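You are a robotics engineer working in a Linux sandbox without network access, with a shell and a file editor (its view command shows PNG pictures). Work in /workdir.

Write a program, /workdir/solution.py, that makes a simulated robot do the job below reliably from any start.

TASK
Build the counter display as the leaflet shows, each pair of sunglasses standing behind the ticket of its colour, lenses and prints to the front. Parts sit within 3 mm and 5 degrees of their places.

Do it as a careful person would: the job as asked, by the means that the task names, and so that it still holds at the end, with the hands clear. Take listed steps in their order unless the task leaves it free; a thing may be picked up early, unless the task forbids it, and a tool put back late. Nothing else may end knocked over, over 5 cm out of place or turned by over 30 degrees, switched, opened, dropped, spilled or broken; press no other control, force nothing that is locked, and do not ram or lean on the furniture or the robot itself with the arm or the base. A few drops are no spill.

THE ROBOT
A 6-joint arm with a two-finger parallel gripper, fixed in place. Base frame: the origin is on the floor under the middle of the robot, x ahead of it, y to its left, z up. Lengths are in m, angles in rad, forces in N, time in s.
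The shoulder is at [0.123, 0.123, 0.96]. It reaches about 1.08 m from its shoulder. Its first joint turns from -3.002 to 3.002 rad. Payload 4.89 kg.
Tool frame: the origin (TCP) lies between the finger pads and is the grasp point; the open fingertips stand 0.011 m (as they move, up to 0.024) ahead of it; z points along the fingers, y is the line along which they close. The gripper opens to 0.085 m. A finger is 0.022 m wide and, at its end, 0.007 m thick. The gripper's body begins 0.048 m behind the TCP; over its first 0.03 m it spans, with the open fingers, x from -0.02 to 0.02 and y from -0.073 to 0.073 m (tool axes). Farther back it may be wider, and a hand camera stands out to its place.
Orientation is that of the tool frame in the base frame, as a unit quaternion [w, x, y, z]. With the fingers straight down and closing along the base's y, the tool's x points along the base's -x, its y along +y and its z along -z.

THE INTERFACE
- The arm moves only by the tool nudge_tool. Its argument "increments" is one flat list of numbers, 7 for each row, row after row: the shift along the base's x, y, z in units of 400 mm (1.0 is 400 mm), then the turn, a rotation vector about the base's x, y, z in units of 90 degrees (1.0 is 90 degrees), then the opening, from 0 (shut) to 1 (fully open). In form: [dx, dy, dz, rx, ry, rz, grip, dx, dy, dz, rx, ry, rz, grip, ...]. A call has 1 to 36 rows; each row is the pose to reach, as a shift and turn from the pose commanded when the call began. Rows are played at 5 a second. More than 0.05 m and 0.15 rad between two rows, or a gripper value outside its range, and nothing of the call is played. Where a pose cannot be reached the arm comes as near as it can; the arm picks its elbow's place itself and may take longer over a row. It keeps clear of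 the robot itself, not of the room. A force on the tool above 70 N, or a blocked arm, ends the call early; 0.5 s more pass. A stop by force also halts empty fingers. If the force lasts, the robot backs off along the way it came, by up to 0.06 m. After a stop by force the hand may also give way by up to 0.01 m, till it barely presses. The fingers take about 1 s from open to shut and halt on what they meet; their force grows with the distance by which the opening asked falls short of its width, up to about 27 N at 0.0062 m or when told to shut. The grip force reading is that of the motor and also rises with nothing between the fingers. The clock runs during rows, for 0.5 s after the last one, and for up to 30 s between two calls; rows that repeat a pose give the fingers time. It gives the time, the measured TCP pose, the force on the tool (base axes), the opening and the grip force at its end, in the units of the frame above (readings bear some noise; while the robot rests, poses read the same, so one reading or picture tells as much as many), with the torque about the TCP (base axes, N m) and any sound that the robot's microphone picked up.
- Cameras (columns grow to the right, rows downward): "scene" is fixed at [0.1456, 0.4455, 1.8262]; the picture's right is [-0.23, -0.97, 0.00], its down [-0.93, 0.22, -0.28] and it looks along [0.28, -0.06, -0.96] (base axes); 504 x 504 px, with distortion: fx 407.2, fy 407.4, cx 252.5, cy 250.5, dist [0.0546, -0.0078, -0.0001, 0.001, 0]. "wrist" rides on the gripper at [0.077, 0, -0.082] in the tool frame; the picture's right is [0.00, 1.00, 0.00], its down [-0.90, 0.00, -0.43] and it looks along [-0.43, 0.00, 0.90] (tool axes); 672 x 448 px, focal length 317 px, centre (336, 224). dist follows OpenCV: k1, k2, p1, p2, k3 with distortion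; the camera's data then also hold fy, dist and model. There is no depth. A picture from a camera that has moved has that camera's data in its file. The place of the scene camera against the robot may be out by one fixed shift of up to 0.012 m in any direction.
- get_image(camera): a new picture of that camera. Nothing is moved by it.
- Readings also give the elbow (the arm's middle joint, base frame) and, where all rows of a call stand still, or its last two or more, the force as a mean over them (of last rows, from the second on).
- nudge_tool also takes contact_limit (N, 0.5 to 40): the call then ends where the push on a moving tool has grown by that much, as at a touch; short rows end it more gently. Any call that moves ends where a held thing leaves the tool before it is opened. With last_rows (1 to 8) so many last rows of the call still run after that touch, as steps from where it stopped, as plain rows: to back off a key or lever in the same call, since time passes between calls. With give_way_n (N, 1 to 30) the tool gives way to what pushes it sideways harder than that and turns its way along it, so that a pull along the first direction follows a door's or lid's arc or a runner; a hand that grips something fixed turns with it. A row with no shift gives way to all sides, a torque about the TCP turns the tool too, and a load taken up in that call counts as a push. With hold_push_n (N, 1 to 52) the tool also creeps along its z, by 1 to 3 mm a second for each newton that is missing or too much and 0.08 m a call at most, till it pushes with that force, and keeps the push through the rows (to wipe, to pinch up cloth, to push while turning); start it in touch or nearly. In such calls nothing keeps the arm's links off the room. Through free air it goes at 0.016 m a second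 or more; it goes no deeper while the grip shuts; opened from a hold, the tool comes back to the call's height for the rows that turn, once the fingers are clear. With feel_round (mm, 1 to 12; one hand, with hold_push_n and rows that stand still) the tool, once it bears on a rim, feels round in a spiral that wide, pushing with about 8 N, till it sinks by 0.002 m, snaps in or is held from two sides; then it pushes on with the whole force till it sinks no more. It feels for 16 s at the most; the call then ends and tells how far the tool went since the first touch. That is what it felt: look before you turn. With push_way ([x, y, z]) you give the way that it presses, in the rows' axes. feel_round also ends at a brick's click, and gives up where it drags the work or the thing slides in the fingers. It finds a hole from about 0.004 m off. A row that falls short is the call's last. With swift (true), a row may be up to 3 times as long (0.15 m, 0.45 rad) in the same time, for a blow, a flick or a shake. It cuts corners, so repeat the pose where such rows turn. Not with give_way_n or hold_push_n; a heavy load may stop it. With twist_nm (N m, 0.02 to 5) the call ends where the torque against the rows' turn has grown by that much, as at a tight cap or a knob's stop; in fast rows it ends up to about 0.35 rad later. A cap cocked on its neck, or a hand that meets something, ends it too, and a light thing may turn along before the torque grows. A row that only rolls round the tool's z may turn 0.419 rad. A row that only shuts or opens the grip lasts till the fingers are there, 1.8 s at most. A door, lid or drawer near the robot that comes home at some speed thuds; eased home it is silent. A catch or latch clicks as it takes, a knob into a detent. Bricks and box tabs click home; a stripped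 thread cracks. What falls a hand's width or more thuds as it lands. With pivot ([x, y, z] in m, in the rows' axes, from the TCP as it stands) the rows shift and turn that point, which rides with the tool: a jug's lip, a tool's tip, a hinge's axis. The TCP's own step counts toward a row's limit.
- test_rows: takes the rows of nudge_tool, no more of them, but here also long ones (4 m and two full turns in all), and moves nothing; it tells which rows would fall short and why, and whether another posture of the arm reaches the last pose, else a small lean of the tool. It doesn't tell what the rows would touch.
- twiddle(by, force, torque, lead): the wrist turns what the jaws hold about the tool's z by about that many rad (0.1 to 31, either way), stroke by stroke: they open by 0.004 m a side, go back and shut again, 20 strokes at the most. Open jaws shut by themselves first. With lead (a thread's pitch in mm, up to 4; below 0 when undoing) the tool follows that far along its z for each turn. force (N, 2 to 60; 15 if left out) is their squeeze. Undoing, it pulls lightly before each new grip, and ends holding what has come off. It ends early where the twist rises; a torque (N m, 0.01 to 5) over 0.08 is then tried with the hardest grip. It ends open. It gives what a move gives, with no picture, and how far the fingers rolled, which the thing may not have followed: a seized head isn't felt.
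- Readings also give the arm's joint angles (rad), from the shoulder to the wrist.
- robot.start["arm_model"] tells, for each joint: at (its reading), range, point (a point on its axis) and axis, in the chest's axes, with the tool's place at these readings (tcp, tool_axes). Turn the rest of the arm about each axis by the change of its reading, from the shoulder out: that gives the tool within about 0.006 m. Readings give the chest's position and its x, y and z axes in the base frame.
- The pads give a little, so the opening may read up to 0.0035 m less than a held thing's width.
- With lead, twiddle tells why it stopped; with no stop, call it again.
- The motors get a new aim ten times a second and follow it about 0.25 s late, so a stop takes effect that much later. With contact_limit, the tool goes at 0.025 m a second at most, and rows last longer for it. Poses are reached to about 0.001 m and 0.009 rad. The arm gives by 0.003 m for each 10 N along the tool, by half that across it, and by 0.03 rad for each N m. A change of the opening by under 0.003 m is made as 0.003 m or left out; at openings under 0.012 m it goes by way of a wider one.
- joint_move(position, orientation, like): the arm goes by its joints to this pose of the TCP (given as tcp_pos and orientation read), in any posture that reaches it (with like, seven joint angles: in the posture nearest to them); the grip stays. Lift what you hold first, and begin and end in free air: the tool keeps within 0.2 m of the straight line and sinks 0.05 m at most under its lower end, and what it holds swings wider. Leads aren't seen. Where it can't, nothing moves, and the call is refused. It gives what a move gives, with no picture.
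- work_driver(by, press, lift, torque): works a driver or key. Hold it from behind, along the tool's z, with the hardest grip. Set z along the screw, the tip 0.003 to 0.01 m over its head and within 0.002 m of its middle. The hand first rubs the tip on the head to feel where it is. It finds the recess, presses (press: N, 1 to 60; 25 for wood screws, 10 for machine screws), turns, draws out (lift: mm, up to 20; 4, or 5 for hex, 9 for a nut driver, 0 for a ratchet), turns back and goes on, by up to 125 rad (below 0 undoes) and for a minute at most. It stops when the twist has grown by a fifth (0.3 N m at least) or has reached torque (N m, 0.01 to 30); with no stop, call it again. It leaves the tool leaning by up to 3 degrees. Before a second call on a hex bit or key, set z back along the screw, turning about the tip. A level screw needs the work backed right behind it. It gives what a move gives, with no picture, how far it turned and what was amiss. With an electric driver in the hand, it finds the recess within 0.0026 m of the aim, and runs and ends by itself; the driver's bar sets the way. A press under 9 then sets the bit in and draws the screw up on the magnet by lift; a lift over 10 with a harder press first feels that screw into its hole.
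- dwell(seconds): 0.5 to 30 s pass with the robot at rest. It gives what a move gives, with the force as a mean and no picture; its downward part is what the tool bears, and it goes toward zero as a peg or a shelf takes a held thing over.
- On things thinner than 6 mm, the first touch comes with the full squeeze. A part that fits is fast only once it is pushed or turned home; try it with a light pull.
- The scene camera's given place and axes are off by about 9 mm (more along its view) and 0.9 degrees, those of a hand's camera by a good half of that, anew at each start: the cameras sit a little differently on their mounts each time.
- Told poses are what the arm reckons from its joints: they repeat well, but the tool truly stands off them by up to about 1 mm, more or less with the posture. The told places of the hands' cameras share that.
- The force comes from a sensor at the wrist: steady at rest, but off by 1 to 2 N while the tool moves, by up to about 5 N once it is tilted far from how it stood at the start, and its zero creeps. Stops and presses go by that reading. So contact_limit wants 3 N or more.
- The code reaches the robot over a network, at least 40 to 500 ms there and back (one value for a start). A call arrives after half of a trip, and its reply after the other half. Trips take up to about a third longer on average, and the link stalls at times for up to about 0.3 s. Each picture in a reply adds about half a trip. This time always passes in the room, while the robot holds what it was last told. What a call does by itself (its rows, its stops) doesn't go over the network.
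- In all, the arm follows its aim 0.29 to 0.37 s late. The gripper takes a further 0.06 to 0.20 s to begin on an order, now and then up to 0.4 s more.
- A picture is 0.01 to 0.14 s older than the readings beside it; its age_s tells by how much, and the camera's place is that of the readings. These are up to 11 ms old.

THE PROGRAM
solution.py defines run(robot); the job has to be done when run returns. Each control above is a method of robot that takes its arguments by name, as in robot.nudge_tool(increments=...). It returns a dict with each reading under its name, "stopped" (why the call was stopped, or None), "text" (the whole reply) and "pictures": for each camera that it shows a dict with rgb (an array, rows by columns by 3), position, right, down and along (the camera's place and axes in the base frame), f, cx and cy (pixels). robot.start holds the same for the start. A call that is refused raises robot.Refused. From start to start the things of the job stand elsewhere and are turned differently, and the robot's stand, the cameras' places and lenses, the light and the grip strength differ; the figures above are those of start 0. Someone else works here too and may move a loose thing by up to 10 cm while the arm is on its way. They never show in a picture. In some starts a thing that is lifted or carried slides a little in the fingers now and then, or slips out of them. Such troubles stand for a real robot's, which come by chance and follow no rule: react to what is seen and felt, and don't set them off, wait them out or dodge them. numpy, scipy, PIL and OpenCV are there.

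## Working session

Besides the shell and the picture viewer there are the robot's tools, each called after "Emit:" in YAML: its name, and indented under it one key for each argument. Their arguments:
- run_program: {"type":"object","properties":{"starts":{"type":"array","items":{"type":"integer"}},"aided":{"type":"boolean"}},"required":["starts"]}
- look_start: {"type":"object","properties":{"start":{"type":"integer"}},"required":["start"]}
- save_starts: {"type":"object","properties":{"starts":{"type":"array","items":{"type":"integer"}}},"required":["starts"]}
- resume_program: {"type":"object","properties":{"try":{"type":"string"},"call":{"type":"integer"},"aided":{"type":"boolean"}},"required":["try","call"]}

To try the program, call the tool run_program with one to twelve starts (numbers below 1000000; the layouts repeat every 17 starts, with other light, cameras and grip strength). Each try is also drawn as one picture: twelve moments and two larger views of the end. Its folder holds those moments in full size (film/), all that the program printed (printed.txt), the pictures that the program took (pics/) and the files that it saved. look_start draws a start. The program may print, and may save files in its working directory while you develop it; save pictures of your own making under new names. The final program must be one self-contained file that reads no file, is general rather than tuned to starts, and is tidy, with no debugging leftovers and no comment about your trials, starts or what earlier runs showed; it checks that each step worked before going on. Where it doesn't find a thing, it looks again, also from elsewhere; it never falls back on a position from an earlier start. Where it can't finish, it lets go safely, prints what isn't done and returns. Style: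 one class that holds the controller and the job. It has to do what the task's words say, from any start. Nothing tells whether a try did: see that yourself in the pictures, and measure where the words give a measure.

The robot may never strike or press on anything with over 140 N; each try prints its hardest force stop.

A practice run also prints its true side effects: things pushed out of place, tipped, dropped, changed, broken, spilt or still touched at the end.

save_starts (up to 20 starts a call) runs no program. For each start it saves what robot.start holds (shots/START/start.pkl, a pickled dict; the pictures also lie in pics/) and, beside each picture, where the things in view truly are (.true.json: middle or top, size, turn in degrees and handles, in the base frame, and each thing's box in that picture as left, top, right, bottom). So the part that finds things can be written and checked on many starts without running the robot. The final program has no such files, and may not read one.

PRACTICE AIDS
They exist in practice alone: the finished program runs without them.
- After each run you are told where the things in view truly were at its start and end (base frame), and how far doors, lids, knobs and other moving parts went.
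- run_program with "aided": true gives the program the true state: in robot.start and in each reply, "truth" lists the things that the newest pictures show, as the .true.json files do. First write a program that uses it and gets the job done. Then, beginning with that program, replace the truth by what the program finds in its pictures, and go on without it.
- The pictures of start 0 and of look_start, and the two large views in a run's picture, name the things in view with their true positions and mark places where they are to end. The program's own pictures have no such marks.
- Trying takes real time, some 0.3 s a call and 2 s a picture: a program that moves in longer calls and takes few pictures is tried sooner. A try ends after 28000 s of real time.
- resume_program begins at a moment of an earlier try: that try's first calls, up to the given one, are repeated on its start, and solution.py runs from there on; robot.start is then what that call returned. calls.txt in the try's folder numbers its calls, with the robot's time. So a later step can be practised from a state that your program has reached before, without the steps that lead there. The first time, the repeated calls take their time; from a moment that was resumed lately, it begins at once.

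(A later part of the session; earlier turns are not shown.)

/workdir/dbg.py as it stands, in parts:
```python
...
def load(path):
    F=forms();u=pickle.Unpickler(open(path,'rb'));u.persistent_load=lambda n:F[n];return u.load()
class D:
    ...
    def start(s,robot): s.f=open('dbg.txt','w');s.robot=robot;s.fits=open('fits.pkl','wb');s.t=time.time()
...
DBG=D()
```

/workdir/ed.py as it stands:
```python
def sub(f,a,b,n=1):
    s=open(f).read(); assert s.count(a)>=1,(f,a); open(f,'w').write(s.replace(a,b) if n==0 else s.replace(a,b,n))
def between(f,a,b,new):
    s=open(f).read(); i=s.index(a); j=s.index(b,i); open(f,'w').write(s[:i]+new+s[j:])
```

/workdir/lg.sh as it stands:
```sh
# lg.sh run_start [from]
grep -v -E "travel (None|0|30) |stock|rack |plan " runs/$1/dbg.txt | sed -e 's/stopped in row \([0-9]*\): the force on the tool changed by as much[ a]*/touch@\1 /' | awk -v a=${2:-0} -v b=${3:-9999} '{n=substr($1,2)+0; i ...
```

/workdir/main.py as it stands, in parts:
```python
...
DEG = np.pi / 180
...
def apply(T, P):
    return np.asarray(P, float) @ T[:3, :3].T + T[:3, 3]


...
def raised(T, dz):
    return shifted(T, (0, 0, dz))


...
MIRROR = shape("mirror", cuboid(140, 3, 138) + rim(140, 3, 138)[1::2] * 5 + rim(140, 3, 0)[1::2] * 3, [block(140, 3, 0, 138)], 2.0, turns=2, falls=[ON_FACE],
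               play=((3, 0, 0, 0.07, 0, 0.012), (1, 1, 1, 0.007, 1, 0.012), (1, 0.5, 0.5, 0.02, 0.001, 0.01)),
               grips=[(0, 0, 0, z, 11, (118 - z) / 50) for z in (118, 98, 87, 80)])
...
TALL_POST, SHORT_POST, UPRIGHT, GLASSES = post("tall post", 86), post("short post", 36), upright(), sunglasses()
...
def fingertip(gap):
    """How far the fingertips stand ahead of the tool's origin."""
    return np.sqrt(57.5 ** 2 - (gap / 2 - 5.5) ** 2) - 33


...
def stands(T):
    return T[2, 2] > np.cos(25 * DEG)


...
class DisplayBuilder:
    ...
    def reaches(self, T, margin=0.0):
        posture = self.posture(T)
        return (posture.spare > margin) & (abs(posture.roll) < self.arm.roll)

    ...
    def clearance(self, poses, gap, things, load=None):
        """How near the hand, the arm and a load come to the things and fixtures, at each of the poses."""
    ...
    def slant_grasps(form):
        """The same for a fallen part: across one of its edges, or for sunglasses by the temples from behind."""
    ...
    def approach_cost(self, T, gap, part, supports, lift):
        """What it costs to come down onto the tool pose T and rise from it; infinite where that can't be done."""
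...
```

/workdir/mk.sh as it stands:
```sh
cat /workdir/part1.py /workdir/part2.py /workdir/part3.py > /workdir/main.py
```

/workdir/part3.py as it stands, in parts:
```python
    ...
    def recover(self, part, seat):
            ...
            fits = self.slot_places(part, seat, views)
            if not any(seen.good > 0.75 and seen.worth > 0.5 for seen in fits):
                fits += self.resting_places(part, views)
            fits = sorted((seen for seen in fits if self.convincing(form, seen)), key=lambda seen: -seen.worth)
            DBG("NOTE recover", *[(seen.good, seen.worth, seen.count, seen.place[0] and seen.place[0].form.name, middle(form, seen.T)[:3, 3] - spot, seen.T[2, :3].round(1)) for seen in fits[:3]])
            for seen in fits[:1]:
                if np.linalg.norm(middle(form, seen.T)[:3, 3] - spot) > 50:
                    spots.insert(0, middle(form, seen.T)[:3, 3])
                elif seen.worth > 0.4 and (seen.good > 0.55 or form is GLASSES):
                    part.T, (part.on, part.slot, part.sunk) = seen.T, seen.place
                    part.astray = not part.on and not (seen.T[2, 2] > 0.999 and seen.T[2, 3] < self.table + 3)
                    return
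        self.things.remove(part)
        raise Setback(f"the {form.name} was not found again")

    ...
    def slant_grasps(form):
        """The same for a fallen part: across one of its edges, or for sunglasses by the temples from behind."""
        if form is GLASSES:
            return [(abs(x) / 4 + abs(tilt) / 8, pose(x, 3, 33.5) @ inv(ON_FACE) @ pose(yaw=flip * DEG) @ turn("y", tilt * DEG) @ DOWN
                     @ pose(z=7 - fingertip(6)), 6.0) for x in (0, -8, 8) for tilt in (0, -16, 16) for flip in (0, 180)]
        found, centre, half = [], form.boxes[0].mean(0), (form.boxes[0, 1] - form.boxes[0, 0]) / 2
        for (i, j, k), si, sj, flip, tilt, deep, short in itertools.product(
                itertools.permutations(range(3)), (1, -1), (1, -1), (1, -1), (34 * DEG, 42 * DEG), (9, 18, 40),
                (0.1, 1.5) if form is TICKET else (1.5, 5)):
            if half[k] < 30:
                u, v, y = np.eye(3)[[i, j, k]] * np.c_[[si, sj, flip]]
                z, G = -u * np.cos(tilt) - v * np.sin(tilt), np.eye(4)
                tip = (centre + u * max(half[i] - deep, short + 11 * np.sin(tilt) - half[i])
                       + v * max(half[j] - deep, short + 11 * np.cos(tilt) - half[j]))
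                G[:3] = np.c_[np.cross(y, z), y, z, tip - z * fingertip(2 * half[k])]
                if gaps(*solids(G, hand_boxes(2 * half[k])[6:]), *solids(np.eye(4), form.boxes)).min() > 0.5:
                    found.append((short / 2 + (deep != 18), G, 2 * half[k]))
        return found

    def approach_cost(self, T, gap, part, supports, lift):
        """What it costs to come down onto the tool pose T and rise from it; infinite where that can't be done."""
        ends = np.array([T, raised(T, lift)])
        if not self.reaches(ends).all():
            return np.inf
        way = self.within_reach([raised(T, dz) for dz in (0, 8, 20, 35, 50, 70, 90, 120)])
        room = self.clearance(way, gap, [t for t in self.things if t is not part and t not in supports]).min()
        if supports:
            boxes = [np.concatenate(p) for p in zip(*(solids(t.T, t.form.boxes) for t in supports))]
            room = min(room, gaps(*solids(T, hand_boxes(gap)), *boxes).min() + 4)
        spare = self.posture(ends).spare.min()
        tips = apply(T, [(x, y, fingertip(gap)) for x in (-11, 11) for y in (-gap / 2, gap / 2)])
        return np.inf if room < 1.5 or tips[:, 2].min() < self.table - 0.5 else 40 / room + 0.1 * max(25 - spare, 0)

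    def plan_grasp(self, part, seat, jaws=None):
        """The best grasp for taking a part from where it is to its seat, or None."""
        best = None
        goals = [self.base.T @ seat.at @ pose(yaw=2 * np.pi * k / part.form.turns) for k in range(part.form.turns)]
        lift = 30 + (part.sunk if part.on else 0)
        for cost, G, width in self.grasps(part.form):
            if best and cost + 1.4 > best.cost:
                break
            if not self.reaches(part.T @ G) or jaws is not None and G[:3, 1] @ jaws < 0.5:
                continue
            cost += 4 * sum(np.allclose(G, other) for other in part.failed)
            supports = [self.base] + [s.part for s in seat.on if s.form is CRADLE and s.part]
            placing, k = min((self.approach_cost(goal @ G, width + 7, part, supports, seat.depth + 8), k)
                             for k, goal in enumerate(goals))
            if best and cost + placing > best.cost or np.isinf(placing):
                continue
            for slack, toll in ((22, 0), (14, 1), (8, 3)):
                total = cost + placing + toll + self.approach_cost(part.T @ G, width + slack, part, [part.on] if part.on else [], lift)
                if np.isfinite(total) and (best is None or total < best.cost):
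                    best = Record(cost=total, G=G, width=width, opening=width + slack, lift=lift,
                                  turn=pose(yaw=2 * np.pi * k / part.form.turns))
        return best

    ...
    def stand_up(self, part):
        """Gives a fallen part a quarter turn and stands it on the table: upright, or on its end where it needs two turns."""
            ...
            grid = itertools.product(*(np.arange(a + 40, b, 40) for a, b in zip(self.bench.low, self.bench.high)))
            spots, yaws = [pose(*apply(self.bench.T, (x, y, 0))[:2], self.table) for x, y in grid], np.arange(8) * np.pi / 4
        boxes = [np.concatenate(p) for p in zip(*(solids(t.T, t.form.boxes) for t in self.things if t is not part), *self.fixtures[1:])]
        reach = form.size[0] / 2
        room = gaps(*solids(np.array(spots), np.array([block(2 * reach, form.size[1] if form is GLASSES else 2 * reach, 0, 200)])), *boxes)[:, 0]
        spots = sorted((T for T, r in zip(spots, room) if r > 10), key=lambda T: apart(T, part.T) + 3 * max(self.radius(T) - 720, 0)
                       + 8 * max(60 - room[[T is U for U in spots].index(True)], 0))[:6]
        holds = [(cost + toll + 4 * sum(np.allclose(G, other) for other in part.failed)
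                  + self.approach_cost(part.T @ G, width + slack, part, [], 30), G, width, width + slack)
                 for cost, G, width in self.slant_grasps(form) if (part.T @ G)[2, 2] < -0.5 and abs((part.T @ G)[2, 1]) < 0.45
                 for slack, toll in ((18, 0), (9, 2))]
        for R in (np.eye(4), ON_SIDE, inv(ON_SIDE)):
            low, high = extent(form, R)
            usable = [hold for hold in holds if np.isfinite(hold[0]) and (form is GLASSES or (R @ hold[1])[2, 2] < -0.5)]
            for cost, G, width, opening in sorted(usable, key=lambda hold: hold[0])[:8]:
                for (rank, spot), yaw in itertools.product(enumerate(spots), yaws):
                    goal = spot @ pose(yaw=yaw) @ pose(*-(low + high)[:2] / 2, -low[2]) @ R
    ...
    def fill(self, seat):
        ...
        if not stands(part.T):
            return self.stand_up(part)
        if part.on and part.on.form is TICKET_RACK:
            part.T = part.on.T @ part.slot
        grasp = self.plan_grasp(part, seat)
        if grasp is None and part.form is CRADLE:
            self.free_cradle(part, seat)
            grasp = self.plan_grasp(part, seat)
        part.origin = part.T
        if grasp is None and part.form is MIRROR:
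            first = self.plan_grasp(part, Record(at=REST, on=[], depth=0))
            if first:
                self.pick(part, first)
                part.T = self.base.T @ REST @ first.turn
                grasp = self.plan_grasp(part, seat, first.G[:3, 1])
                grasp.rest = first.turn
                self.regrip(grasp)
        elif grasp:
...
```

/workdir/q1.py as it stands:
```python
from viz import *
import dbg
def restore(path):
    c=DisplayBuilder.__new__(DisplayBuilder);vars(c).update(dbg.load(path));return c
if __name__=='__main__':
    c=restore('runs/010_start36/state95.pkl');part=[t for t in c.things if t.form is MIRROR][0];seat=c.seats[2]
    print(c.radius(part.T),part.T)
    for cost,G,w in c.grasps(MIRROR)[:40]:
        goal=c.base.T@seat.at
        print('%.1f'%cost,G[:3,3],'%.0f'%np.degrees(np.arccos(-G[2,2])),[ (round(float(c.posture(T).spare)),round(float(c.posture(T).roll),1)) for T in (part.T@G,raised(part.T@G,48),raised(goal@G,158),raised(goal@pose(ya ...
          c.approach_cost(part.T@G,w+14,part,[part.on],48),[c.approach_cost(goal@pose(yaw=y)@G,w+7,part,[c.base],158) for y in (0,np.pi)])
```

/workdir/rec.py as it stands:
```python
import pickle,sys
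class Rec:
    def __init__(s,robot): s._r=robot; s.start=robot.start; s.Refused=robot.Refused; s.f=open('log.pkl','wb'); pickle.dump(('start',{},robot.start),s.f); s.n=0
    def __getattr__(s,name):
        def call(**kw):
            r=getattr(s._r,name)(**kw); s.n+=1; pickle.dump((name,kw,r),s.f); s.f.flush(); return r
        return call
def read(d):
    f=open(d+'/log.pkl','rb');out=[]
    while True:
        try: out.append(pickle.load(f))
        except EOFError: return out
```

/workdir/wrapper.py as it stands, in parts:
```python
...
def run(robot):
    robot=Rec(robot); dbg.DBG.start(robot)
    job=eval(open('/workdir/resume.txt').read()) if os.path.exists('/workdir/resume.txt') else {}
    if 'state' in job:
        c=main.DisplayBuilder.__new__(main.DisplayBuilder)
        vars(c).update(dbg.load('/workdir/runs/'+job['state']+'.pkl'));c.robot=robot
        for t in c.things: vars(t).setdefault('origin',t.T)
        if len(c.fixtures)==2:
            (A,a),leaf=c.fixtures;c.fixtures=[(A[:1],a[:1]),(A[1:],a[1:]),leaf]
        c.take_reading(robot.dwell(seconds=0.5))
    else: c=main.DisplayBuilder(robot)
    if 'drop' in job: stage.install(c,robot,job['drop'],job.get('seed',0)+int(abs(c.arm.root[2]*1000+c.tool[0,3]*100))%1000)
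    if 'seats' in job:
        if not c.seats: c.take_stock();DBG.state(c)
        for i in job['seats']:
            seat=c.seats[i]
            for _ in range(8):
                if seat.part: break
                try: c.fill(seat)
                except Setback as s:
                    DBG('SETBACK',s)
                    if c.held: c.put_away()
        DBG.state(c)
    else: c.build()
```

View /workdir/v/a.png

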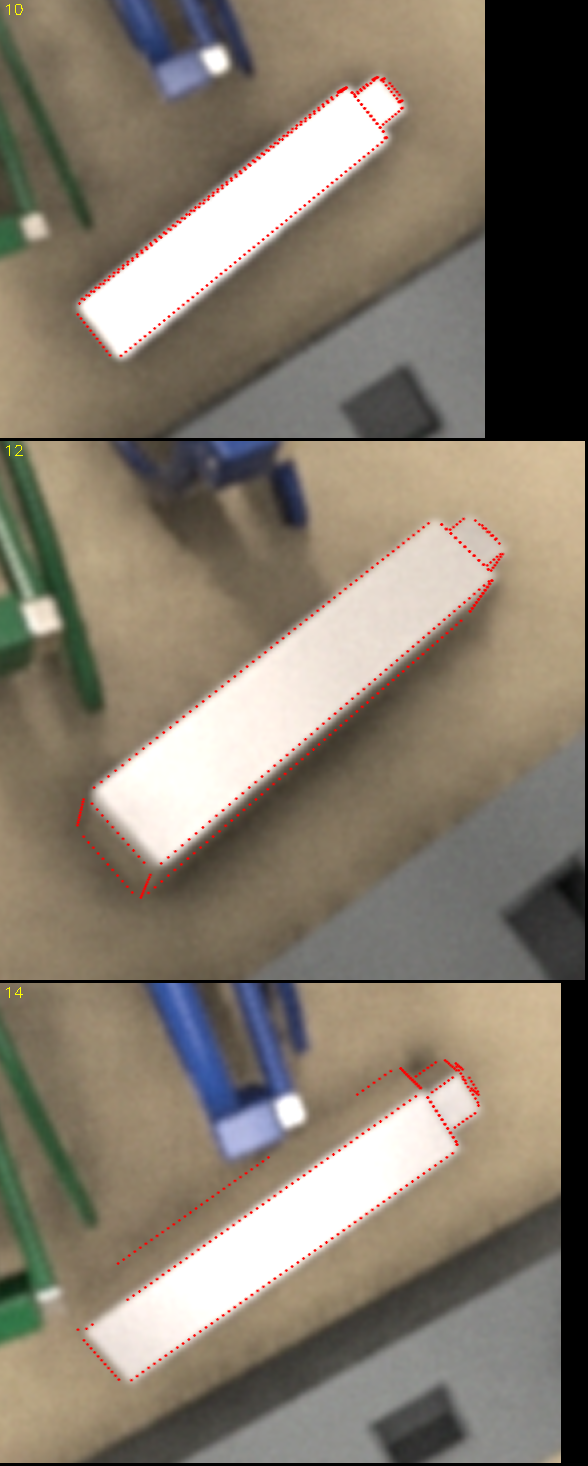

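```bash
cd /workdir; cat t9.py | head -30; cat > t22.py <<'E'
from q1 import *
d='runs/024_start64';c=restore(d+'/state14.pkl');part=[t for t in c.things if t.form is TALL_POST and not stands(t.T)][0]
form=part.form
rows=[]
for cost,G,width in c.slant_grasps(form):
    T=part.T@G
    if T[2,2]<-0.5 and abs(T[2,1])<0.45:
        way=np.array([raised(T,dz) for dz in (0,8,20,35,50,70,90,120)])
        rooms=[(c.clearance(way,width+9,[t]).min(),t.form.name) for t in c.things if t is not part]
        tips = apply(T, [(x, y, fingertip(width+9)) for x in (-11, 11) for y in (-12,12)])
        print(cost,G[:3,3].round(),G[:3,2].round(1),c.reaches(T),'%.1f %s'%min(rooms),'tips %.1f'%(tips[:,2].min()-c.table),'%.1f'%c.approach_cost(T,width+9,part,[],30), '%.1f'%c.clearance(way,width+9,[]).min())
E
python3 t22.py | head -50
```

```text
from viz import *
from q1 import restore
def who(c,poses,gap,skip):
    fx=c.fixtures;out=[]
    for i,f in enumerate(fx):
        for j in range(len(f[0])):
            c.fixtures=[(f[0][j:j+1],f[1][j:j+1])];out.append(('fix%d.%d'%(i,j),c.clearance(poses,gap,[]).min()))
    c.fixtures=[]
    for t in c.things:
        if t is not skip: out.append((t.form.name+str(t.colour or ''),c.clearance(poses,gap,[t]).min()))
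    c.fixtures=fx
    return [(n,round(float(d))) for n,d in out if d<10]
if __name__=='__main__':
  c=restore('runs/017_start37/state240.pkl');part=[t for t in c.things if t.form is SHORT_POST and not t.on][0]
  for cost,G,w in c.grasps(part.form):
    T=part.T@G
    if c.posture(T).spare>5 and cost<9: print('%.1f'%cost,G[:3,3],who(c,np.array([T,raised(T,30)]),w+8,part))
  for t in c.things:
    if apart(t.T,part.T)<200: print(t.form.name,(inv(pose(*part.T[:3,3],c.bearing(part.T)))@t.T)[:3,3])
  c=restore('runs/017_start35/state317.pkl');thing=[t for t in c.things if t.form is CRADLE and not t.on][0]
  side=-1;start=thing.T;wall,top,depth=(6+16.5*side,22,4.5)
  for tilt, flip in itertools.product((10, 20, 30, 40, 50), (1, -1)):
    hook = pose(0, wall - side * (depth * np.tan(tilt * DEG) + 4), top - depth, flip * side * 90 * DEG)
    T = start @ hook @ turn("y", flip * tilt * DEG) @ DOWN @ pose(11 * flip, 0, -fingertip(60))
    print(tilt,flip,c.posture(T).spare,c.posture(T).roll,who(c,np.array([T,raised(T,30)]),60,thing))
  seat=[s for s in c.seats if not s.part][0]
  for d in range(15,200,15):
    thing.T=start@pose(0,-d);print(d,getattr(c.plan_grasp(thing,seat),'cost',None),end='; ')
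1.75 [-20.   0.  91.] [ 0.8  0.  -0.6] True -1.3 sunglasses tips 2.3 inf 8.3
3.5 [-23.   0.  91.] [ 0.8  0.  -0.6] True -1.3 sunglasses tips 5.8 inf 11.8
0.75 [-20.   0.  82.] [ 0.8  0.  -0.6] True -1.9 sunglasses tips 2.3 inf 8.3
2.5 [-23.   0.  82.] [ 0.8  0.  -0.6] True -1.9 sunglasses tips 5.8 inf 11.8
1.75 [-20.   0.  60.] [ 0.8  0.  -0.6] True -11.9 sunglasses tips 2.3 inf 8.3
3.5 [-23.   0.  60.] [ 0.8  0.  -0.6] True -8.4 sunglasses tips 5.8 inf 11.8
1.75 [-19.   0.  93.] [ 0.7  0.  -0.7] True -1.3 sunglasses tips 2.2 inf 8.2
3.5 [-23.   0.  93.] [ 0.7  0.  -0.7] True -1.3 sunglasses tips 5.7 inf 11.7
0.75 [-19.   0.  84.] [ 0.7  0.  -0.7] True -1.9 sunglasses tips 2.2 inf 8.2
2.5 [-23.   0.  84.] [ 0.7  0.  -0.7] True -1.9 sunglasses tips 5.7 inf 11.7
1.75 [-19.   0.  62.] [ 0.7  0.  -0.7] True -11.9 sunglasses tips 2.2 inf 8.2
3.5 [-23.   0.  62.] [ 0.7  0.  -0.7] True -11.6 sunglasses tips 5.7 inf 11.7
1.75 [-20.   0.  91.] [ 0.8  0.  -0.6] True -1.3 sunglasses tips 2.3 inf 8.3
3.5 [-23.   0.  91.] [ 0.8  0.  -0.6] True -1.3 sunglasses tips 5.8 inf 11.8
0.75 [-20.   0.  82.] [ 0.8  0.  -0.6] True -1.9 sunglasses tips 2.3 inf 8.3
2.5 [-23.   0.  82.] [ 0.8  0.  -0.6] True -1.9 sunglasses tips 5.8 inf 11.8
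1.75 [-20.   0.  60.] [ 0.8  0.  -0.6] True -11.9 sunglasses tips 2.3 inf 8.3
3.5 [-23.   0.  60.] [ 0.8  0.  -0.6] True -8.4 sunglasses tips 5.8 inf 11.8
1.75 [-19.   0.  93.] [ 0.7  0.  -0.7] True -1.3 sunglasses tips 2.2 inf 8.2
3.5 [-23.   0.  93.] [ 0.7  0.  -0.7] True -1.3 sunglasses tips 5.7 inf 11.7
0.75 [-19.   0.  84.] [ 0.7  0.  -0.7] True -1.9 sunglasses tips 2.2 inf 8.2
2.5 [-23.   0.  84.] [ 0.7  0.  -0.7] True -1.9 sunglasses tips 5.7 inf 11.7
1.75 [-19.   0.  62.] [ 0.7  0.  -0.7] True -11.9 sunglasses tips 2.2 inf 8.2
3.5 [-23.   0.  62.] [ 0.7  0.  -0.7] True -11.6 sunglasses tips 5.7 inf 11.7
1.75 [-20.   0.  -5.] [0.8 0.  0.6] True -4.4 sunglasses tips 2.3 inf 8.2
3.5 [-23.   0.  -5.] [0.8 0.  0.6] True -4.4 sunglasses tips 5.8 inf 11.7
0.75 [-20.   0.   4.] [0.8 0.  0.6] True -8.4 sunglasses tips 2.3 inf 8.2
2.5 [-23.   0.   4.] [0.8 0.  0.6] True -6.7 sunglasses tips 5.8 inf 11.7
1.75 [-20.   0.  26.] [0.8 0.  0.6] True -11.9 sunglasses tips 2.3 inf 8.3
3.5 [-23.   0.  26.] [0.8 0.  0.6] True -9.7 sunglasses tips 5.8 inf 11.8
1.75 [-19.   0.  -7.] [0.7 0.  0.7] True -3.8 sunglasses tips 2.2 inf 8.2
3.5 [-23.   0.  -7.] [0.7 0.  0.7] True -3.8 sunglasses tips 5.7 inf 11.7
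0.75 [-19.   0.   2.] [0.7 0.  0.7] True -7.8 sunglasses tips 2.2 inf 8.2
2.5 [-23.   0.   2.] [0.7 0.  0.7] True -6.5 sunglasses tips 5.7 inf 11.7
1.75 [-19.   0.  24.] [0.7 0.  0.7] True -15.1 sunglasses tips 2.2 inf 8.2
3.5 [-23.   0.  24.] [0.7 0.  0.7] True -11.6 sunglasses tips 5.7 inf 11.7
1.75 [-20.   0.  -5.] [0.8 0.  0.6] True -4.4 sunglasses tips 2.3 inf 8.2
3.5 [-23.   0.  -5.] [0.8 0.  0.6] True -4.4 sunglasses tips 5.8 inf 11.7
0.75 [-20.   0.   4.] [0.8 0.  0.6] True -8.4 sunglasses tips 2.3 inf 8.2
2.5 [-23.   0.   4.] [0.8 0.  0.6] True -6.7 sunglasses tips 5.8 inf 11.7
1.75 [-20.   0.  26.] [0.8 0.  0.6] True -11.9 sunglasses tips 2.3 inf 8.3
3.5 [-23.   0.  26.] [0.8 0.  0.6] True -9.7 sunglasses tips 5.8 inf 11.8
1.75 [-19.   0.  -7.] [0.7 0.  0.7] True -3.8 sunglasses tips 2.2 inf 8.2
3.5 [-23.   0.  -7.] [0.7 0.  0.7] True -3.8 sunglasses tips 5.7 inf 11.7
0.75 [-19.   0.   2.] [0.7 0.  0.7] True -7.8 sunglasses tips 2.2 inf 8.2
2.5 [-23.   0.   2.] [0.7 0.  0.7] True -6.5 sunglasses tips 5.7 inf 11.7
1.75 [-19.   0.  24.] [0.7 0.  0.7] True -15.1 sunglasses tips 2.2 inf 8.2
3.5 [-23.   0.  24.] [0.7 0.  0.7] True -11.6 sunglasses tips 5.7 inf 11.7
1.75 [-16.   0.  97.] [ 0.6  0.  -0.8] True -8.3 sunglasses tips 2.2 inf -0.9
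3.5 [-20.   0.  97.] [ 0.6  0.  -0.8] True -8.3 sunglasses tips 5.7 inf 0.8
```

```bash
cd /workdir; cat > t23.py <<'E'
from ed import *
f='part3.py'
sub(f,'''    def approach_cost(self, T, gap, part, supports, lift):
        """What it costs to come down onto the tool pose T and rise from it; infinite where that can't be done."""''','''    def approach_cost(self, T, gap, part, supports, lift, least=1.5):
        """What it costs to come down onto the tool pose T and rise from it; infinite with less than the least room."""''')
sub(f,'''        return np.inf if room < 1.5 or tips[:, 2].min() < self.table - 0.5 else 40 / room + 0.1 * max(25 - spare, 0)''','''        if room < least or tips[:, 2].min() < self.table - 0.5:
            return np.inf
        return 40 / max(room, 1.5) + 3 * max(1.5 - room, 0) + 0.1 * max(25 - spare, 0)''')
sub(f,'''    def plan_grasp(self, part, seat, jaws=None):''','''    def plan_grasp(self, part, seat, jaws=None, least=1.5):''')
sub(f,'''self.approach_cost(part.T @ G, width + slack, part, [part.on] if part.on else [], lift)''','''self.approach_cost(part.T @ G, width + slack, part, [part.on] if part.on else [], lift, least)''')
sub(f,'''self.approach_cost(part.T @ G, width + slack, part, [], 30), G, width, width + slack)''','''self.approach_cost(part.T @ G, width + slack, part, [], 30, -6), G, width, width + slack)''')
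sub(f,'''(34 * DEG, 42 * DEG), (9, 18, 40),''','''(34 * DEG, 42 * DEG), (4, 9, 18, 40),''')
sub(f,'''found.append((short / 2 + (deep != 18), G, 2 * half[k]))''','''found.append((short / 2 + abs(np.log2(deep / 18)), G, 2 * half[k]))''')
sub(f,'''seen.worth > 0.4 and (seen.good > 0.55 or form is GLASSES)''','''seen.worth > 0.4 and (seen.good + seen.worth > 1 or form is GLASSES)''')
sub(f,'''        part.origin = part.T
        if grasp is None and part.form is MIRROR:''','''        if grasp is None and part.form is not MIRROR:
            grasp = self.plan_grasp(part, seat, least=-5)
        part.origin = part.T
        if grasp is None and part.form is MIRROR:''')
E
python3 t23.py && sh mk.sh && cat > t22.py <<'E'
from q1 import *
import time
dbg.DBG.echo=True
d='runs/024_start64';c=restore(d+'/state14.pkl');part=[t for t in c.things if t.form is TALL_POST and not stands(t.T)][0]
def stop(*a): raise SystemExit
c.pick=stop;t=time.time()
try: c.stand_up(part)
finally: print(time.time()-t)
E
python3 t22.py
```

```text
#0 NOTE stand up 41.0 [0.00 0.00 1.00] [436.8 -255.9] [[0.74 0.00 -0.67] [-19.0 0.00 93.4]]
1.5354382991790771
```

Emit:
resume_program:
  try: "022_start64"
  call: 144
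  aided: true

```text
start 64: the program ran to its end; ended at 470 s after 79 calls; force stops 0; side effects: none; picture: runs/025_start64/film.png
truly, at the start (base frame, m): display base middle [0.477, 0.572, 0.751], turned -48.0 degrees; short post middle [0.739, 0.068, 0.763], turned 55.0 degrees; display cradle middle [0.083, 0.643, 0.751], turned 117.0 degrees; blue ticket middle [0.298, 0.389, 0.757], turned -42.0 degrees; blue sunglasses middle [0.621, 0.315, 0.764], turned -43.0 degrees; short post middle [0.564, 0.157, 0.763], turned -75.0 degrees; display cradle middle [0.167, 0.69, 0.751], turned -45.0 degrees; yellow ticket middle [0.254, 0.429, 0.757], turned -42.0 degrees; yellow sunglasses middle [0.672, 0.397, 0.764], turned -85.0 degrees; tall post middle [0.742, 0.208, 0.794], turned -37.0 degrees; display cradle middle [0.232, 0.772, 0.751], turned -28.0 degrees; pink ticket middle [0.209, 0.469, 0.757], turned -42.0 degrees; pink sunglasses middle [0.511, 0.242, 0.764], turned -13.0 degrees; tall post middle [0.772, 0.248, 0.794], turned -37.0 degrees; display cradle middle [0.395, 0.892, 0.751], turned 12.0 degrees; green ticket middle [0.343, 0.348, 0.757], turned -42.0 degrees
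truly, at the end (base frame, m): display base middle [0.477, 0.572, 0.751], turned -48.0 degrees; short post middle [0.739, 0.068, 0.763], turned 55.0 degrees; display cradle middle [0.083, 0.643, 0.751], turned 117.0 degrees; blue ticket middle [0.298, 0.389, 0.757], turned -42.0 degrees; blue sunglasses middle [0.621, 0.315, 0.764], turned -43.0 degrees; short post middle [0.564, 0.157, 0.763], turned -75.0 degrees; yellow ticket middle [0.254, 0.429, 0.757], turned -42.0 degrees; yellow sunglasses middle [0.672, 0.397, 0.764], turned -85.0 degrees; tall post middle [0.432, 0.645, 0.794], turned 43.0 degrees; display cradle middle [0.232, 0.772, 0.751], turned -28.0 degrees; pink ticket middle [0.209, 0.469, 0.757], turned -42.0 degrees; pink sunglasses middle [0.511, 0.242, 0.764], turned -13.0 degrees; tall post middle [0.546, 0.52, 0.794], turned 43.0 degrees; display cradle middle [0.395, 0.892, 0.751], turned 12.0 degrees; green ticket middle [0.343, 0.348, 0.757], turned -42.0 degrees; green sunglasses middle [0.6, 0.269, 0.764], turned -47.0 degrees
```

```bash
cd /workdir; sh lg.sh 025_start64 | head -70
```

```text
#1 ===== tall post None [-85.0 16.0 6.00]
#8 NOTE recover (0.51 0.67 851 None [-0.01 -37.2 -38.6] [-1.00 0.00 -0.00]) (0.60 0.62 850 None [-0.01 -37.2 -38.1] [-1.00 -0.00 -0.00])
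#14 NOTE recover (0.58 0.67 824 None [0.36 -0.19 -0.19] [-1.00 -0.00 0.00]) (0.57 0.62 827 None [0.40 -0.24 0.04] [-1.00 -0.00 -0.00])
#14 NOTE stand up 40.9 [0.00 0.00 1.00] [436.8 -255.9] [[0.74 0.00 -0.67] [-19.0 0.00 93.4]]
#14 grasp 38.6 [-19.0 0.00 93.4] 48.0 25.0
#16 pregrasp 0.73 203 [-0.09 -0.53 -0.42] [-0.07 -0.00 0.00]
#19 gripped 16.0 16.0 [0.70 2.10 1.00] [-0.01 0.05 -0.08]
#20 anchor 0.80 175 [-0.01 0.03 -0.07] 0.01
#22 held tall post  (0.47 0.86 [0.03 -0.31 -1.07] 0.01) (0.55 0.79 [0.12 -0.47 0.11] -1.75) SLID
#22 travel 70 0 3.52 [7.71 27.0]
#24 held tall post  (0.76 0.99 [-0.28 0.16 0.31] -0.12) 
#25   move touch@19 [0.34 0.30 5.98] gap 16.0 F [1.00 -0.90 2.90] ()
#25 rested [1.00 -0.90 2.90] [0.87 -0.24 0.06]
#27 ===== tall post None [-85.0 16.0 6.00]
#34 NOTE recover (0.77 0.61 823 None [-2.05 -1.89 -0.46] [0.00 -0.00 1.00]) (0.78 0.56 823 None [-2.04 -2.04 -0.56] [0.00 -0.00 1.00])
#34 grasp 4.05 [2.15 -0.00 90.3] 8.00 38.0
#36 pregrasp 0.92 274 [-0.26 -0.08 0.03] [0.00 -0.00 0.52]
#39 gripped 16.0 16.0 [0.60 0.50 1.20] [0.38 -0.67 0.04]
#40 anchor 0.82 185 [-0.15 0.06 0.01] 0.03
#42 held tall post  (0.57 0.88 [0.06 0.02 -0.21] -0.08) 
#44 held tall post  (0.54 0.91 [0.05 -0.12 -0.20] -0.10) 
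#46 held tall post  (0.59 0.96 [0.07 -0.11 -0.14] -0.11) 
#46 base 0.81 226 [0.39 0.27 0.45] -0.12
#48 align [0.09 0.14 0.12]
#49   move touch@24 [0.19 0.24 5.72] gap 16.0 F [1.00 0.10 1.20] ()
#49 insert (0 0) -0.28 [1.00 0.10 1.20] [-0.57 0.19 -0.28]
#54 base 0.72 452 [-0.38 0.45 -0.32] 0.02
#54 placed tall post 487 (0.85 0.49 [0.06 -0.13 0.10] [0.17 0.02 1.04]) (0.85 0.49 [0.06 -0.13 0.10] [0.17 0.02 1.04])
#54 ===== tall post None [85.0 16.0 6.00]
#56 grasp 3.94 [2.15 -0.00 90.3] 8.00 38.0
#58 pregrasp 0.91 242 [-0.43 1.56 0.03] [0.52 -0.03 1.35]
#61 gripped 16.0 16.0 [1.20 0.10 1.00] [-0.07 -0.23 0.26]
#62 anchor 0.88 153 [-0.34 0.29 0.01] 0.02
#64 held tall post  (0.60 0.75 [-0.06 -0.03 -0.04] -0.15) 
#66 held tall post  (0.64 0.84 [-0.08 0.09 -0.28] -0.02) 
#68 held tall post  (0.59 0.91 [-0.14 0.08 -0.26] -0.11) 
#68 base 0.88 208 [-0.53 -0.85 0.31] 0.06
#70 align [-1.15 0.16 -0.20]
#71 align [1.05 0.46 -0.00]
#72 align [-0.15 -0.54 -0.30]
#73 align [-0.05 0.46 0.20]
#74   move touch@24 [0.35 -0.14 6.10] gap 16.0 F [2.00 -0.50 1.00] ()
#74 insert (0 0) 0.10 [2.00 -0.50 1.00] [-0.16 0.34 0.10]
#79 base 0.78 443 [0.21 0.85 -0.31] -0.04
#79 placed tall post 486 (0.75 0.44 [0.03 -0.59 -0.02] [0.13 -0.12 -0.27]) (0.75 0.44 [0.03 -0.59 -0.02] [0.13 -0.12 -0.27])
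```

```bash
cd /workdir; python3 - <<'E'
from ed import *
sub('wrapper.py',"""    if 'state' in job:""","""    if isinstance(job,list):
        here=np.array(robot.start['tcp_pos'])*1000
        job=min(job,key=lambda j:np.linalg.norm(dbg.load('/workdir/runs/'+j['state']+'.pkl')['tool'][:3,3]-here))
    if 'state' in job:""")
E
cp wrapper.py solution.py
python3 sm.py 022_start61 022_start62 022_start64 022_start65 | cut -c1-220 | head -60; for s in 61 62 64 65; do ls runs/022_start$s | grep state | tr '\n' ' '; echo; done
```

```text
== 022_start61 Not done: cradle  the cradle was not found again | Not done: cradle  the cradle was not found again | Not done: cradle  the cradle was not found again | Not done: cra
  #110 header ins 12 13 -0 | #154 slidJ x-0.2 z6.2 r1 g0.99
  #265 cradle ins  | #276 SETBACK the cradle left the fingers
  #402 cradle ins  | #409 NOTE recover () | #409 SETBACK the cradle was not found again | #415 NOTE final mirror None [0.00 74.0]
  #415 cradle ins  | #422 NOTE recover ((0.17 0.19 base [2.27 56.7 -0.33] 0.10) (0.21 0.19 base [3.41 57.5 1.51] 5.55) (0.23 0.19 b | #422 SETBACK the cradle was not found again
  truth n=13 bad=9 display cradle [-207.   65.  -42.] yaw-25 tilt0; blue ticket [  -1. -158.  -52.] yaw-7 tilt0; blue sunglasses [205. -22. -58.] yaw3 tilt0
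== 022_start62 Not done: ticket yellow no grasp was found for the ticket | Not done: sunglasses green the sunglasses was not found again
  #136 tall post ins 0 | #146 slid x0.2 z18.0 r0 g0.89
  #185 short post ins  | #196 SETBACK the short post left the fingers
  #196 short post ins 0 | #203 NOTE recover ((0.80 0.48 None [6.86 -17.8 -0.30] 0.04))
  #249 cradle ins 0 | #259 travel 250 240 -7.06 [17.3 24.3]
  #276 cradle ins 1 | #286 travel 250 240 -8.70 [17.9 8.09] | #289 slid x0.1 z5.2 r0 g0.91
  #349 ticket blue ins 7 | #361 travel 250 240 -2.32 [18.3 14.9]
  #378 ticket yellow ins  | #390 travel 250 240 -14.6 [17.9 15.5] | #390 SETBACK no free way was found
  #555 sunglasses yellow ins 1 | #567 slid x-1.2 z-0.6 r4 g0.50 | #578 placed sunglasses 1219 (0.61 0.47 [1.85 1.71 0.32] [0.06 -0.02 -2.20]) (0.62 0.47 [1.83 1.70 0.42] [0.13 -0.05 -2.28]) | #578 SETBACK the sunglasses 
  #578 sunglasses yellow ins  | #585 NOTE recover ((0.78 0.50 base [0.22 -0.23 -0.05] 0.34) (0.80 0.49 base [0.13 -0.02 0.09] 0.76) (0.80 0.50
  #608 sunglasses green ins  | #619 SETBACK the sunglasses left the fingers
  #653 ticket yellow ins  | #657 SETBACK no grasp was found for the ticket
  #673 sunglasses green ins  | #680 NOTE recover () | #680 SETBACK the sunglasses was not found again
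  truth n=15 bad=1 yellow ticket [ -48.  250. -102.] yaw173 tilt0
== 022_start64 Not done: tall post  the tall post was not found again | Not done: tall post  the tall post was not found again | Not done: cradle   | Not done: cradle   | Not done: ti
  #133 tall post ins  | #144 SETBACK the tall post left the fingers
  #207 short post ins 0 | #209 moved? tall post None 0.03 276 ()
  #301 ticket blue ins  | #314 SETBACK the ticket left the fingers
  #342 ticket yellow ins 7 | #344 moved? ticket blue 0.31 214 (96.6)
  #367 sunglasses blue ins 2 | #369 moved? tall post None 0.10 264 ()
  #392 sunglasses yellow ins 3 | #422 NOTE final ticket yellow [85.0 -81.5]
  #422 tall post ins  | #429 NOTE recover ((0.23 0.22 post rack [-85.2 22.1 0.10] 6.73) (0.18 0.24 post rack [-87.0 20.6 -9.36] 14.6)  | #429 SETBACK the tall post was not found again
  #492 ticket blue ins  | #499 NOTE recover ((0.00 0.00 ticket rack [25.6 -54.1 0.41] 26.0) (0.00 0.00 ticket rack [17.4 -72.7 -1.90] 54 | #499 SETBACK the ticket was not found again
  #527 ticket yellow ins  | #534 NOTE recover ((0.85 0.40 base [0.14 0.23 0.45] 0.05) (0.74 0.35 base [0.07 6.69 0.90] 15.4) (0.79 0.34 ba
  truth n=13 bad=7 display cradle [-228.   14.  -42.] yaw20 tilt0; blue ticket [  70. -125.  -57.] yaw4 tilt0; tall post [353. -14.   0.] yaw10 tilt0
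== 022_start65 Not done: header  no grasp was found for the header
  #35 upright ins 19 -1 | #45 slid x0.0 z23.9 r-9 g0.49 | #58 slidJ x-1.0 z5.7 r8 g0.88
  #127 header ins  | #140 SETBACK the header left the fingers
  #163 header ins  | #165 moved? header None 0.34 338 () | #167 moved? header None 0.37 336 () | #169 moved? header None 0.33 381 (211.8) | #173 SETBACK no grasp was found for the header
  #269 cradle ins 12 10 10 10 10 10 10 10 10 | #412 SETBACK the cradle did not go into its seat | #414 slid x0.0 z8.3 r-1 g0.94
  #417 cradle ins 7 6 7 6 6 1 | 
  #563 ticket blue ins  | #574 SETBACK the ticket left the fingers
  #574 ticket blue ins 6 | #581 NOTE recover ((0.89 0.53 ticket rack [-1.09 -1.31 -0.28] 12.1) (0.89 0.53 ticket rack [-1.53 -1.57 -0.74]
  #707 sunglasses yellow ins 2 | #731 placed sunglasses 1269 (0.69 0.46 [2.14 0.82 0.14] [0.09 0.08 -1.14]) (0.82 0.51 [3.78 0.76 0.26] [0.11 0.12 -1.14]) | #731 SETBACK the sunglasses does not sit right
  #731 sunglasses yellow ins 2 | #738 NOTE recover ((0.74 0.48 base [-0.20 0.41 -0.02] 0.49) (0.76 0.48 base [-0.03 0.67 0.30] 0.91) (0.76 0.48
  #784 sunglasses green ins 2 | #798 slid x-1.3 z1.0 r-6 g0.66 | #808 placed sunglasses 1185 (0.83 0.51 [2.79 1.65 0.46] [-0.18 0.01 -1.45]) (0.84 0.53 [2.88 1.64 0.51] [-0.24 0.09 -1.43]) | #808 SETBACK the sunglasses d
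  #808 sunglasses green ins 2 | #815 NOTE recover ((0.79 0.51 base [-0.32 -0.49 0.74] 0.33) (0.78 0.50 base [-0.19 -0.71 1.17] 0.60) (0.78 0.5 | #841 NOTE final ticket blue [-85.0 -81.5] | #841 NOTE final ticket yellow [
  #841 header ins  | #843 moved? header None 0.31 356 () | #845 moved? header None 0.28 358 () | #847 moved? header None 0.38 387 () | #849 moved? header None 0.42 356 (41.7) | #853 SETBACK no grasp was found for the hea
  #877 ticket blue ins  | #884 NOTE recover ((0.84 0.51 base [0.66 0.30 0.11] 0.11) (0.79 0.49 base [1.58 5.26 0.65] 12.3) (0.82 0.49 ba
  #884 ticket yellow ins  | #891 NOTE recover ((0.90 0.44 base [-0.57 0.20 -0.03] 0.21) (0.82 0.43 base [-0.73 6.34 0.25] 14.2) (0.81 0.42
  truth n=15 bad=0 
state.pkl state110.pkl state171.pkl state196.pkl state218.pkl state241.pkl state265.pkl state276.pkl state283.pkl state290.pkl state297.pkl state304.pkl state311.pkl state318.pkl state325.pkl state332.pkl state339.pkl state346.pkl state35.pkl state353.pkl state360.pkl state367.pkl state374.pkl state381.pkl state388.pkl state395.pkl state402.pkl state409.pkl state415.pkl state422.pkl state429.pkl state436.pkl state443.pkl state450.pkl state457.pkl state464.pkl state471.pkl state478.pkl state485.pkl state492.pkl state499.pkl state506.pkl state513.pkl state520.pkl state527.pkl state534.pkl state541.pkl state548.pkl state60.pkl state84.pkl 
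state.pkl state109.pkl state136.pkl state162.pkl state185.pkl state196.pkl state226.pkl state249.pkl state276.pkl state301.pkl state325.pkl state349.pkl state35.pkl state378.pkl state396.pkl state414.pkl state432.pkl state450.pkl state468.pkl state498.pkl state528.pkl state555.pkl state578.pkl state58.pkl state585.pkl state608.pkl state619.pkl state626.pkl state633.pkl state640.pkl state647.pkl state653.pkl state657.pkl state661.pkl state665.pkl state669.pkl state673.pkl state680.pkl state687.pkl state694.pkl state701.pkl state81.pkl 
state.pkl state104.pkl state133.pkl state144.pkl state151.pkl state158.pkl state165.pkl state172.pkl state179.pkl state186.pkl state193.pkl state200.pkl state207.pkl state232.pkl state256.pkl state279.pkl state301.pkl state314.pkl state321.pkl state328.pkl state33.pkl state335.pkl state342.pkl state367.pkl state392.pkl state416.pkl state422.pkl state429.pkl state436.pkl state443.pkl state450.pkl state457.pkl state464.pkl state471.pkl state478.pkl state485.pkl state492.pkl state499.pkl state506.pkl state513.pkl state520.pkl state527.pkl state55.pkl state78.pkl 
state.pkl state100.pkl state127.pkl state140.pkl state147.pkl state156.pkl state163.pkl state173.pkl state198.pkl state222.pkl state244.pkl state269.pkl state35.pkl state417.pkl state488.pkl state512.pkl state537.pkl state563.pkl state574.pkl state604.pkl state629.pkl state655.pkl state683.pkl state707.pkl state731.pkl state74.pkl state759.pkl state784.pkl state808.pkl state835.pkl state841.pkl state853.pkl state859.pkl state865.pkl state871.pkl state877.pkl state884.pkl 
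```

```bash
cd /workdir; echo "[dict(state='022_start64/state314',seats=[12]),dict(state='022_start62/state619',seats=[19]),dict(state='022_start65/state140',seats=[3]),dict(state='022_start61/state276',seats=[8,9])]" > resume.txt; python3 - <<'E'
from q1 import *
for s in ('022_start64/state314','022_start62/state619','022_start65/state140','022_start61/state276'):
    c=restore('runs/'+s+'.pkl');print(s,[(i,x.form.name,x.colour) for i,x in enumerate(c.seats) if not x.part][:5],[(t.form.name,t.T[:3,3].round(),getattr(t,'origin',t.T)[:3,3].round()) for t in c.things if t.astray])
E
```

```text
022_start64/state314 [(4, 'tall post', None), (5, 'tall post', None), (10, 'cradle', None), (11, 'cradle', None), (12, 'ticket', 'blue')] [('tall post', array([691., 280., 745.]), array([741., 209., 745.])), ('ticket', array([332., 521., 831.]), array([298., 389., 745.]))]
022_start62/state619 [(13, 'ticket', 'yellow'), (19, 'sunglasses', 'green')] [('sunglasses', array([676., 363., 930.]), array([676., 364., 741.]))]
022_start65/state140 [(3, 'header', None), (4, 'tall post', None), (5, 'tall post', None), (6, 'short post', None), (7, 'short post', None)] [('header', array([551., 550., 940.]), array([384., 488., 739.]))]
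022_start61/state276 [(8, 'cradle', None), (9, 'cradle', None), (10, 'cradle', None), (11, 'cradle', None), (12, 'ticket', 'blue')] [('cradle', array([404., 564., 819.]), array([108., 665., 740.]))]
```

Emit:
resume_program:
  try: "022_start64"
  call: 314
  aided: true

```text
start 64: the program ran to its end; ended at 805 s after 89 calls; force stops 0; side effects: none; picture: runs/026_start64/film.png
truly, at the start (base frame, m): display base middle [0.477, 0.572, 0.751], turned -48.0 degrees; short post middle [0.739, 0.068, 0.763], turned 55.0 degrees; display cradle middle [0.083, 0.643, 0.751], turned 117.0 degrees; blue ticket middle [0.298, 0.389, 0.757], turned -42.0 degrees; blue sunglasses middle [0.621, 0.315, 0.764], turned -43.0 degrees; short post middle [0.564, 0.157, 0.763], turned -75.0 degrees; display cradle middle [0.167, 0.69, 0.751], turned -45.0 degrees; yellow ticket middle [0.254, 0.429, 0.757], turned -42.0 degrees; yellow sunglasses middle [0.672, 0.397, 0.764], turned -85.0 degrees; tall post middle [0.742, 0.208, 0.794], turned -37.0 degrees; display cradle middle [0.232, 0.772, 0.751], turned -28.0 degrees; pink ticket middle [0.209, 0.469, 0.757], turned -42.0 degrees; pink sunglasses middle [0.511, 0.242, 0.764], turned -13.0 degrees; tall post middle [0.772, 0.248, 0.794], turned -37.0 degrees; display cradle middle [0.395, 0.892, 0.751], turned 12.0 degrees; green ticket middle [0.343, 0.348, 0.757], turned -42.0 degrees
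truly, at the end (base frame, m): display base middle [0.477, 0.572, 0.751], turned -48.0 degrees; short post middle [0.494, 0.471, 0.769], turned 42.0 degrees; display cradle middle [0.083, 0.643, 0.751], turned 117.0 degrees; blue sunglasses middle [0.621, 0.315, 0.764], turned -43.0 degrees; yellow ticket middle [0.254, 0.429, 0.757], turned -42.0 degrees; yellow sunglasses middle [0.672, 0.397, 0.764], turned -85.0 degrees; tall post middle [0.692, 0.242, 0.748], turned 150.0 degrees; display cradle middle [0.232, 0.772, 0.751], turned -28.0 degrees; pink ticket middle [0.209, 0.469, 0.757], turned -42.0 degrees; pink sunglasses middle [0.511, 0.242, 0.764], turned -13.0 degrees; tall post middle [0.772, 0.248, 0.794], turned -38.0 degrees; display cradle middle [0.395, 0.892, 0.751], turned 12.0 degrees; green ticket middle [0.343, 0.348, 0.757], turned -42.0 degrees; green sunglasses middle [0.6, 0.269, 0.764], turned -47.0 degrees; grooved upright middle [0.481, 0.677, 0.829], turned 133.0 degrees; grooved upright middle [0.583, 0.567, 0.829], turned 132.0 degrees
```

Emit:
resume_program:
  try: "022_start62"
  call: 619
  aided: true

```text
start 62: the program ran to its end; ended at 1721 s after 192 calls; force stops 0; side effects: none; picture: runs/027_start62/film.png
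truly, at the start (base frame, m): display base middle [0.532, 0.659, 0.751], turned 140.0 degrees; short post middle [0.841, 0.193, 0.763], turned -2.0 degrees; display cradle middle [0.223, 0.644, 0.751], turned -58.0 degrees; blue ticket middle [0.39, 0.454, 0.757], turned -47.0 degrees; blue sunglasses middle [0.738, 0.391, 0.764], turned -48.0 degrees; short post middle [0.883, 0.527, 0.763], turned 107.0 degrees; display cradle middle [0.238, 0.761, 0.751], turned -45.0 degrees; yellow ticket middle [0.349, 0.498, 0.757], turned -47.0 degrees; yellow sunglasses middle [0.766, 0.468, 0.764], turned 120.0 degrees; tall post middle [0.765, 0.236, 0.794], turned -43.0 degrees; display cradle middle [0.299, 0.823, 0.751], turned -45.0 degrees; pink ticket middle [0.308, 0.542, 0.757], turned -47.0 degrees; pink sunglasses middle [0.58, 0.319, 0.764], turned 127.0 degrees; tall post middle [0.8, 0.273, 0.794], turned -43.0 degrees; display cradle middle [0.389, 0.918, 0.751], turned 117.0 degrees; green ticket middle [0.431, 0.41, 0.757], turned -47.0 degrees
truly, at the end (base frame, m): display base middle [0.532, 0.659, 0.751], turned 140.0 degrees; display cradle middle [0.507, 0.761, 0.793], turned 140.0 degrees; blue ticket middle [0.65, 0.665, 0.809], turned 139.0 degrees; blue sunglasses middle [0.633, 0.646, 0.822], turned 138.0 degrees; display cradle middle [0.59, 0.596, 0.843], turned 140.0 degrees; yellow ticket middle [0.349, 0.499, 0.757], turned -47.0 degrees; yellow sunglasses middle [0.502, 0.757, 0.822], turned 137.0 degrees; tall post middle [0.586, 0.592, 0.794], turned 50.0 degrees; display cradle middle [0.461, 0.706, 0.843], turned 139.0 degrees; pink ticket middle [0.602, 0.611, 0.859], turned 140.0 degrees; pink sunglasses middle [0.586,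 0.592, 0.872], turned 138.0 degrees; display cradle middle [0.637, 0.651, 0.793], turned 140.0 degrees; green ticket middle [0.474, 0.72, 0.859], turned 139.0 degrees; green sunglasses middle [0.707, 0.326, 0.753], turned 8.0 degrees; grooved upright middle [0.542, 0.554, 0.829], turned 140.0 degrees; grooved upright middle [0.427, 0.651, 0.829], turned -40.0 degrees
```

Emit:
resume_program:
  try: "022_start65"
  call: 140
  aided: true

```text
start 65: the program ran to its end; ended at 384 s after 36 calls; force stops 0; side effects: none; picture: runs/028_start65/film.png
truly, at the start (base frame, m): display base middle [0.531, 0.53, 0.751], turned -46.0 degrees; short post middle [0.527, 0.288, 0.763], turned -130.0 degrees; display cradle middle [0.173, 0.561, 0.751], turned -37.0 degrees; blue ticket middle [0.371, 0.369, 0.757], turned -38.0 degrees; blue sunglasses middle [0.696, 0.298, 0.764], turned -26.0 degrees; short post middle [0.868, 0.197, 0.763], turned -109.0 degrees; display cradle middle [0.237, 0.634, 0.751], turned -47.0 degrees; yellow ticket middle [0.324, 0.406, 0.757], turned -38.0 degrees; yellow sunglasses middle [0.822, 0.433, 0.764], turned -73.0 degrees; tall post middle [0.754, 0.165, 0.794], turned -44.0 degrees; display cradle middle [0.297, 0.731, 0.751], turned -53.0 degrees; pink ticket middle [0.277, 0.444, 0.757], turned -38.0 degrees; pink sunglasses middle [0.569, 0.142, 0.764], turned -63.0 degrees; tall post middle [0.789, 0.201, 0.794], turned -44.0 degrees; display cradle middle [0.313, 0.832, 0.751], turned 138.0 degrees; green ticket middle [0.418, 0.332, 0.757], turned -38.0 degrees
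truly, at the end (base frame, m): display base middle [0.531, 0.53, 0.751], turned -46.0 degrees; short post middle [0.527, 0.288, 0.763], turned -130.0 degrees; display cradle middle [0.173, 0.561, 0.751], turned -37.0 degrees; blue ticket middle [0.371, 0.369, 0.757], turned -38.0 degrees; blue sunglasses middle [0.696, 0.298, 0.764], turned -26.0 degrees; short post middle [0.868, 0.197, 0.763], turned -109.0 degrees; display cradle middle [0.237, 0.634, 0.751], turned -47.0 degrees; yellow ticket middle [0.324, 0.406, 0.757], turned -38.0 degrees; yellow sunglasses middle [0.822, 0.433, 0.764], turned -73.0 degrees; tall post middle [0.754, 0.165, 0.794], turned -44.0 degrees; display cradle middle [0.297, 0.731, 0.751], turned -53.0 degrees; pink ticket middle [0.277, 0.444, 0.757], turned -38.0 degrees; pink sunglasses middle [0.569, 0.142, 0.764], turned -63.0 degrees; tall post middle [0.789, 0.201, 0.794], turned -44.0 degrees; green ticket middle [0.418, 0.332, 0.757], turned -38.0 degrees; green sunglasses middle [0.64, 0.244, 0.764], turned -50.0 degrees
```

Emit:
resume_program:
  try: "022_start61"
  call: 276
  aided: true

```text
start 61: the program ran to its end; ended at 707 s after 56 calls; force stops 0; side effects: none; picture: runs/029_start61/film.png
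truly, at the start (base frame, m): display base middle [0.543, 0.598, 0.751], turned -39.0 degrees; short post middle [0.818, 0.159, 0.763], turned -46.0 degrees; display cradle middle [0.109, 0.665, 0.751], turned -51.0 degrees; blue ticket middle [0.327, 0.468, 0.757], turned -46.0 degrees; blue sunglasses middle [0.72, 0.357, 0.764], turned -36.0 degrees; short post middle [0.88, 0.328, 0.763], turned 59.0 degrees; display cradle middle [0.201, 0.724, 0.751], turned -50.0 degrees; yellow ticket middle [0.285, 0.511, 0.757], turned -46.0 degrees; yellow sunglasses middle [0.808, 0.476, 0.764], turned -68.0 degrees; tall post middle [0.716, 0.184, 0.794], turned -43.0 degrees; display cradle middle [0.319, 0.786, 0.751], turned -64.0 degrees; pink ticket middle [0.243, 0.554, 0.757], turned -46.0 degrees; pink sunglasses middle [0.539, 0.254, 0.764], turned 124.0 degrees; tall post middle [0.751, 0.22, 0.794], turned -43.0 degrees; display cradle middle [0.385, 0.886, 0.751], turned 134.0 degrees; green ticket middle [0.369, 0.425, 0.757], turned -46.0 degrees
truly, at the end (base frame, m): display base middle [0.544, 0.6, 0.751], turned -39.0 degrees; display cradle middle [0.439, 0.605, 0.793], turned -39.0 degrees; blue ticket middle [0.327, 0.468, 0.757], turned -46.0 degrees; blue sunglasses middle [0.72, 0.357, 0.764], turned -36.0 degrees; display cradle middle [0.571, 0.498, 0.793], turned -39.0 degrees; yellow sunglasses middle [0.808, 0.476, 0.764], turned -68.0 degrees; tall post middle [0.488, 0.666, 0.794], turned -40.0 degrees; display cradle middle [0.319, 0.786, 0.751], turned -64.0 degrees; pink sunglasses middle [0.539, 0.254, 0.764], turned 124.0 degrees; tall post middle [0.619, 0.558, 0.794], turned -129.0 degrees; display cradle middle [0.385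, 0.886, 0.751], turned 134.0 degrees; green ticket middle [0.369, 0.425, 0.757], turned -46.0 degrees; green sunglasses middle [0.668, 0.327, 0.764], turned 136.0 degrees; grooved upright middle [0.533, 0.705, 0.829], turned 141.0 degrees; grooved upright middle [0.649, 0.609, 0.829], turned 141.0 degrees; acrylic mirror middle [0.537, 0.593, 0.764], turned -39.0 degrees
```

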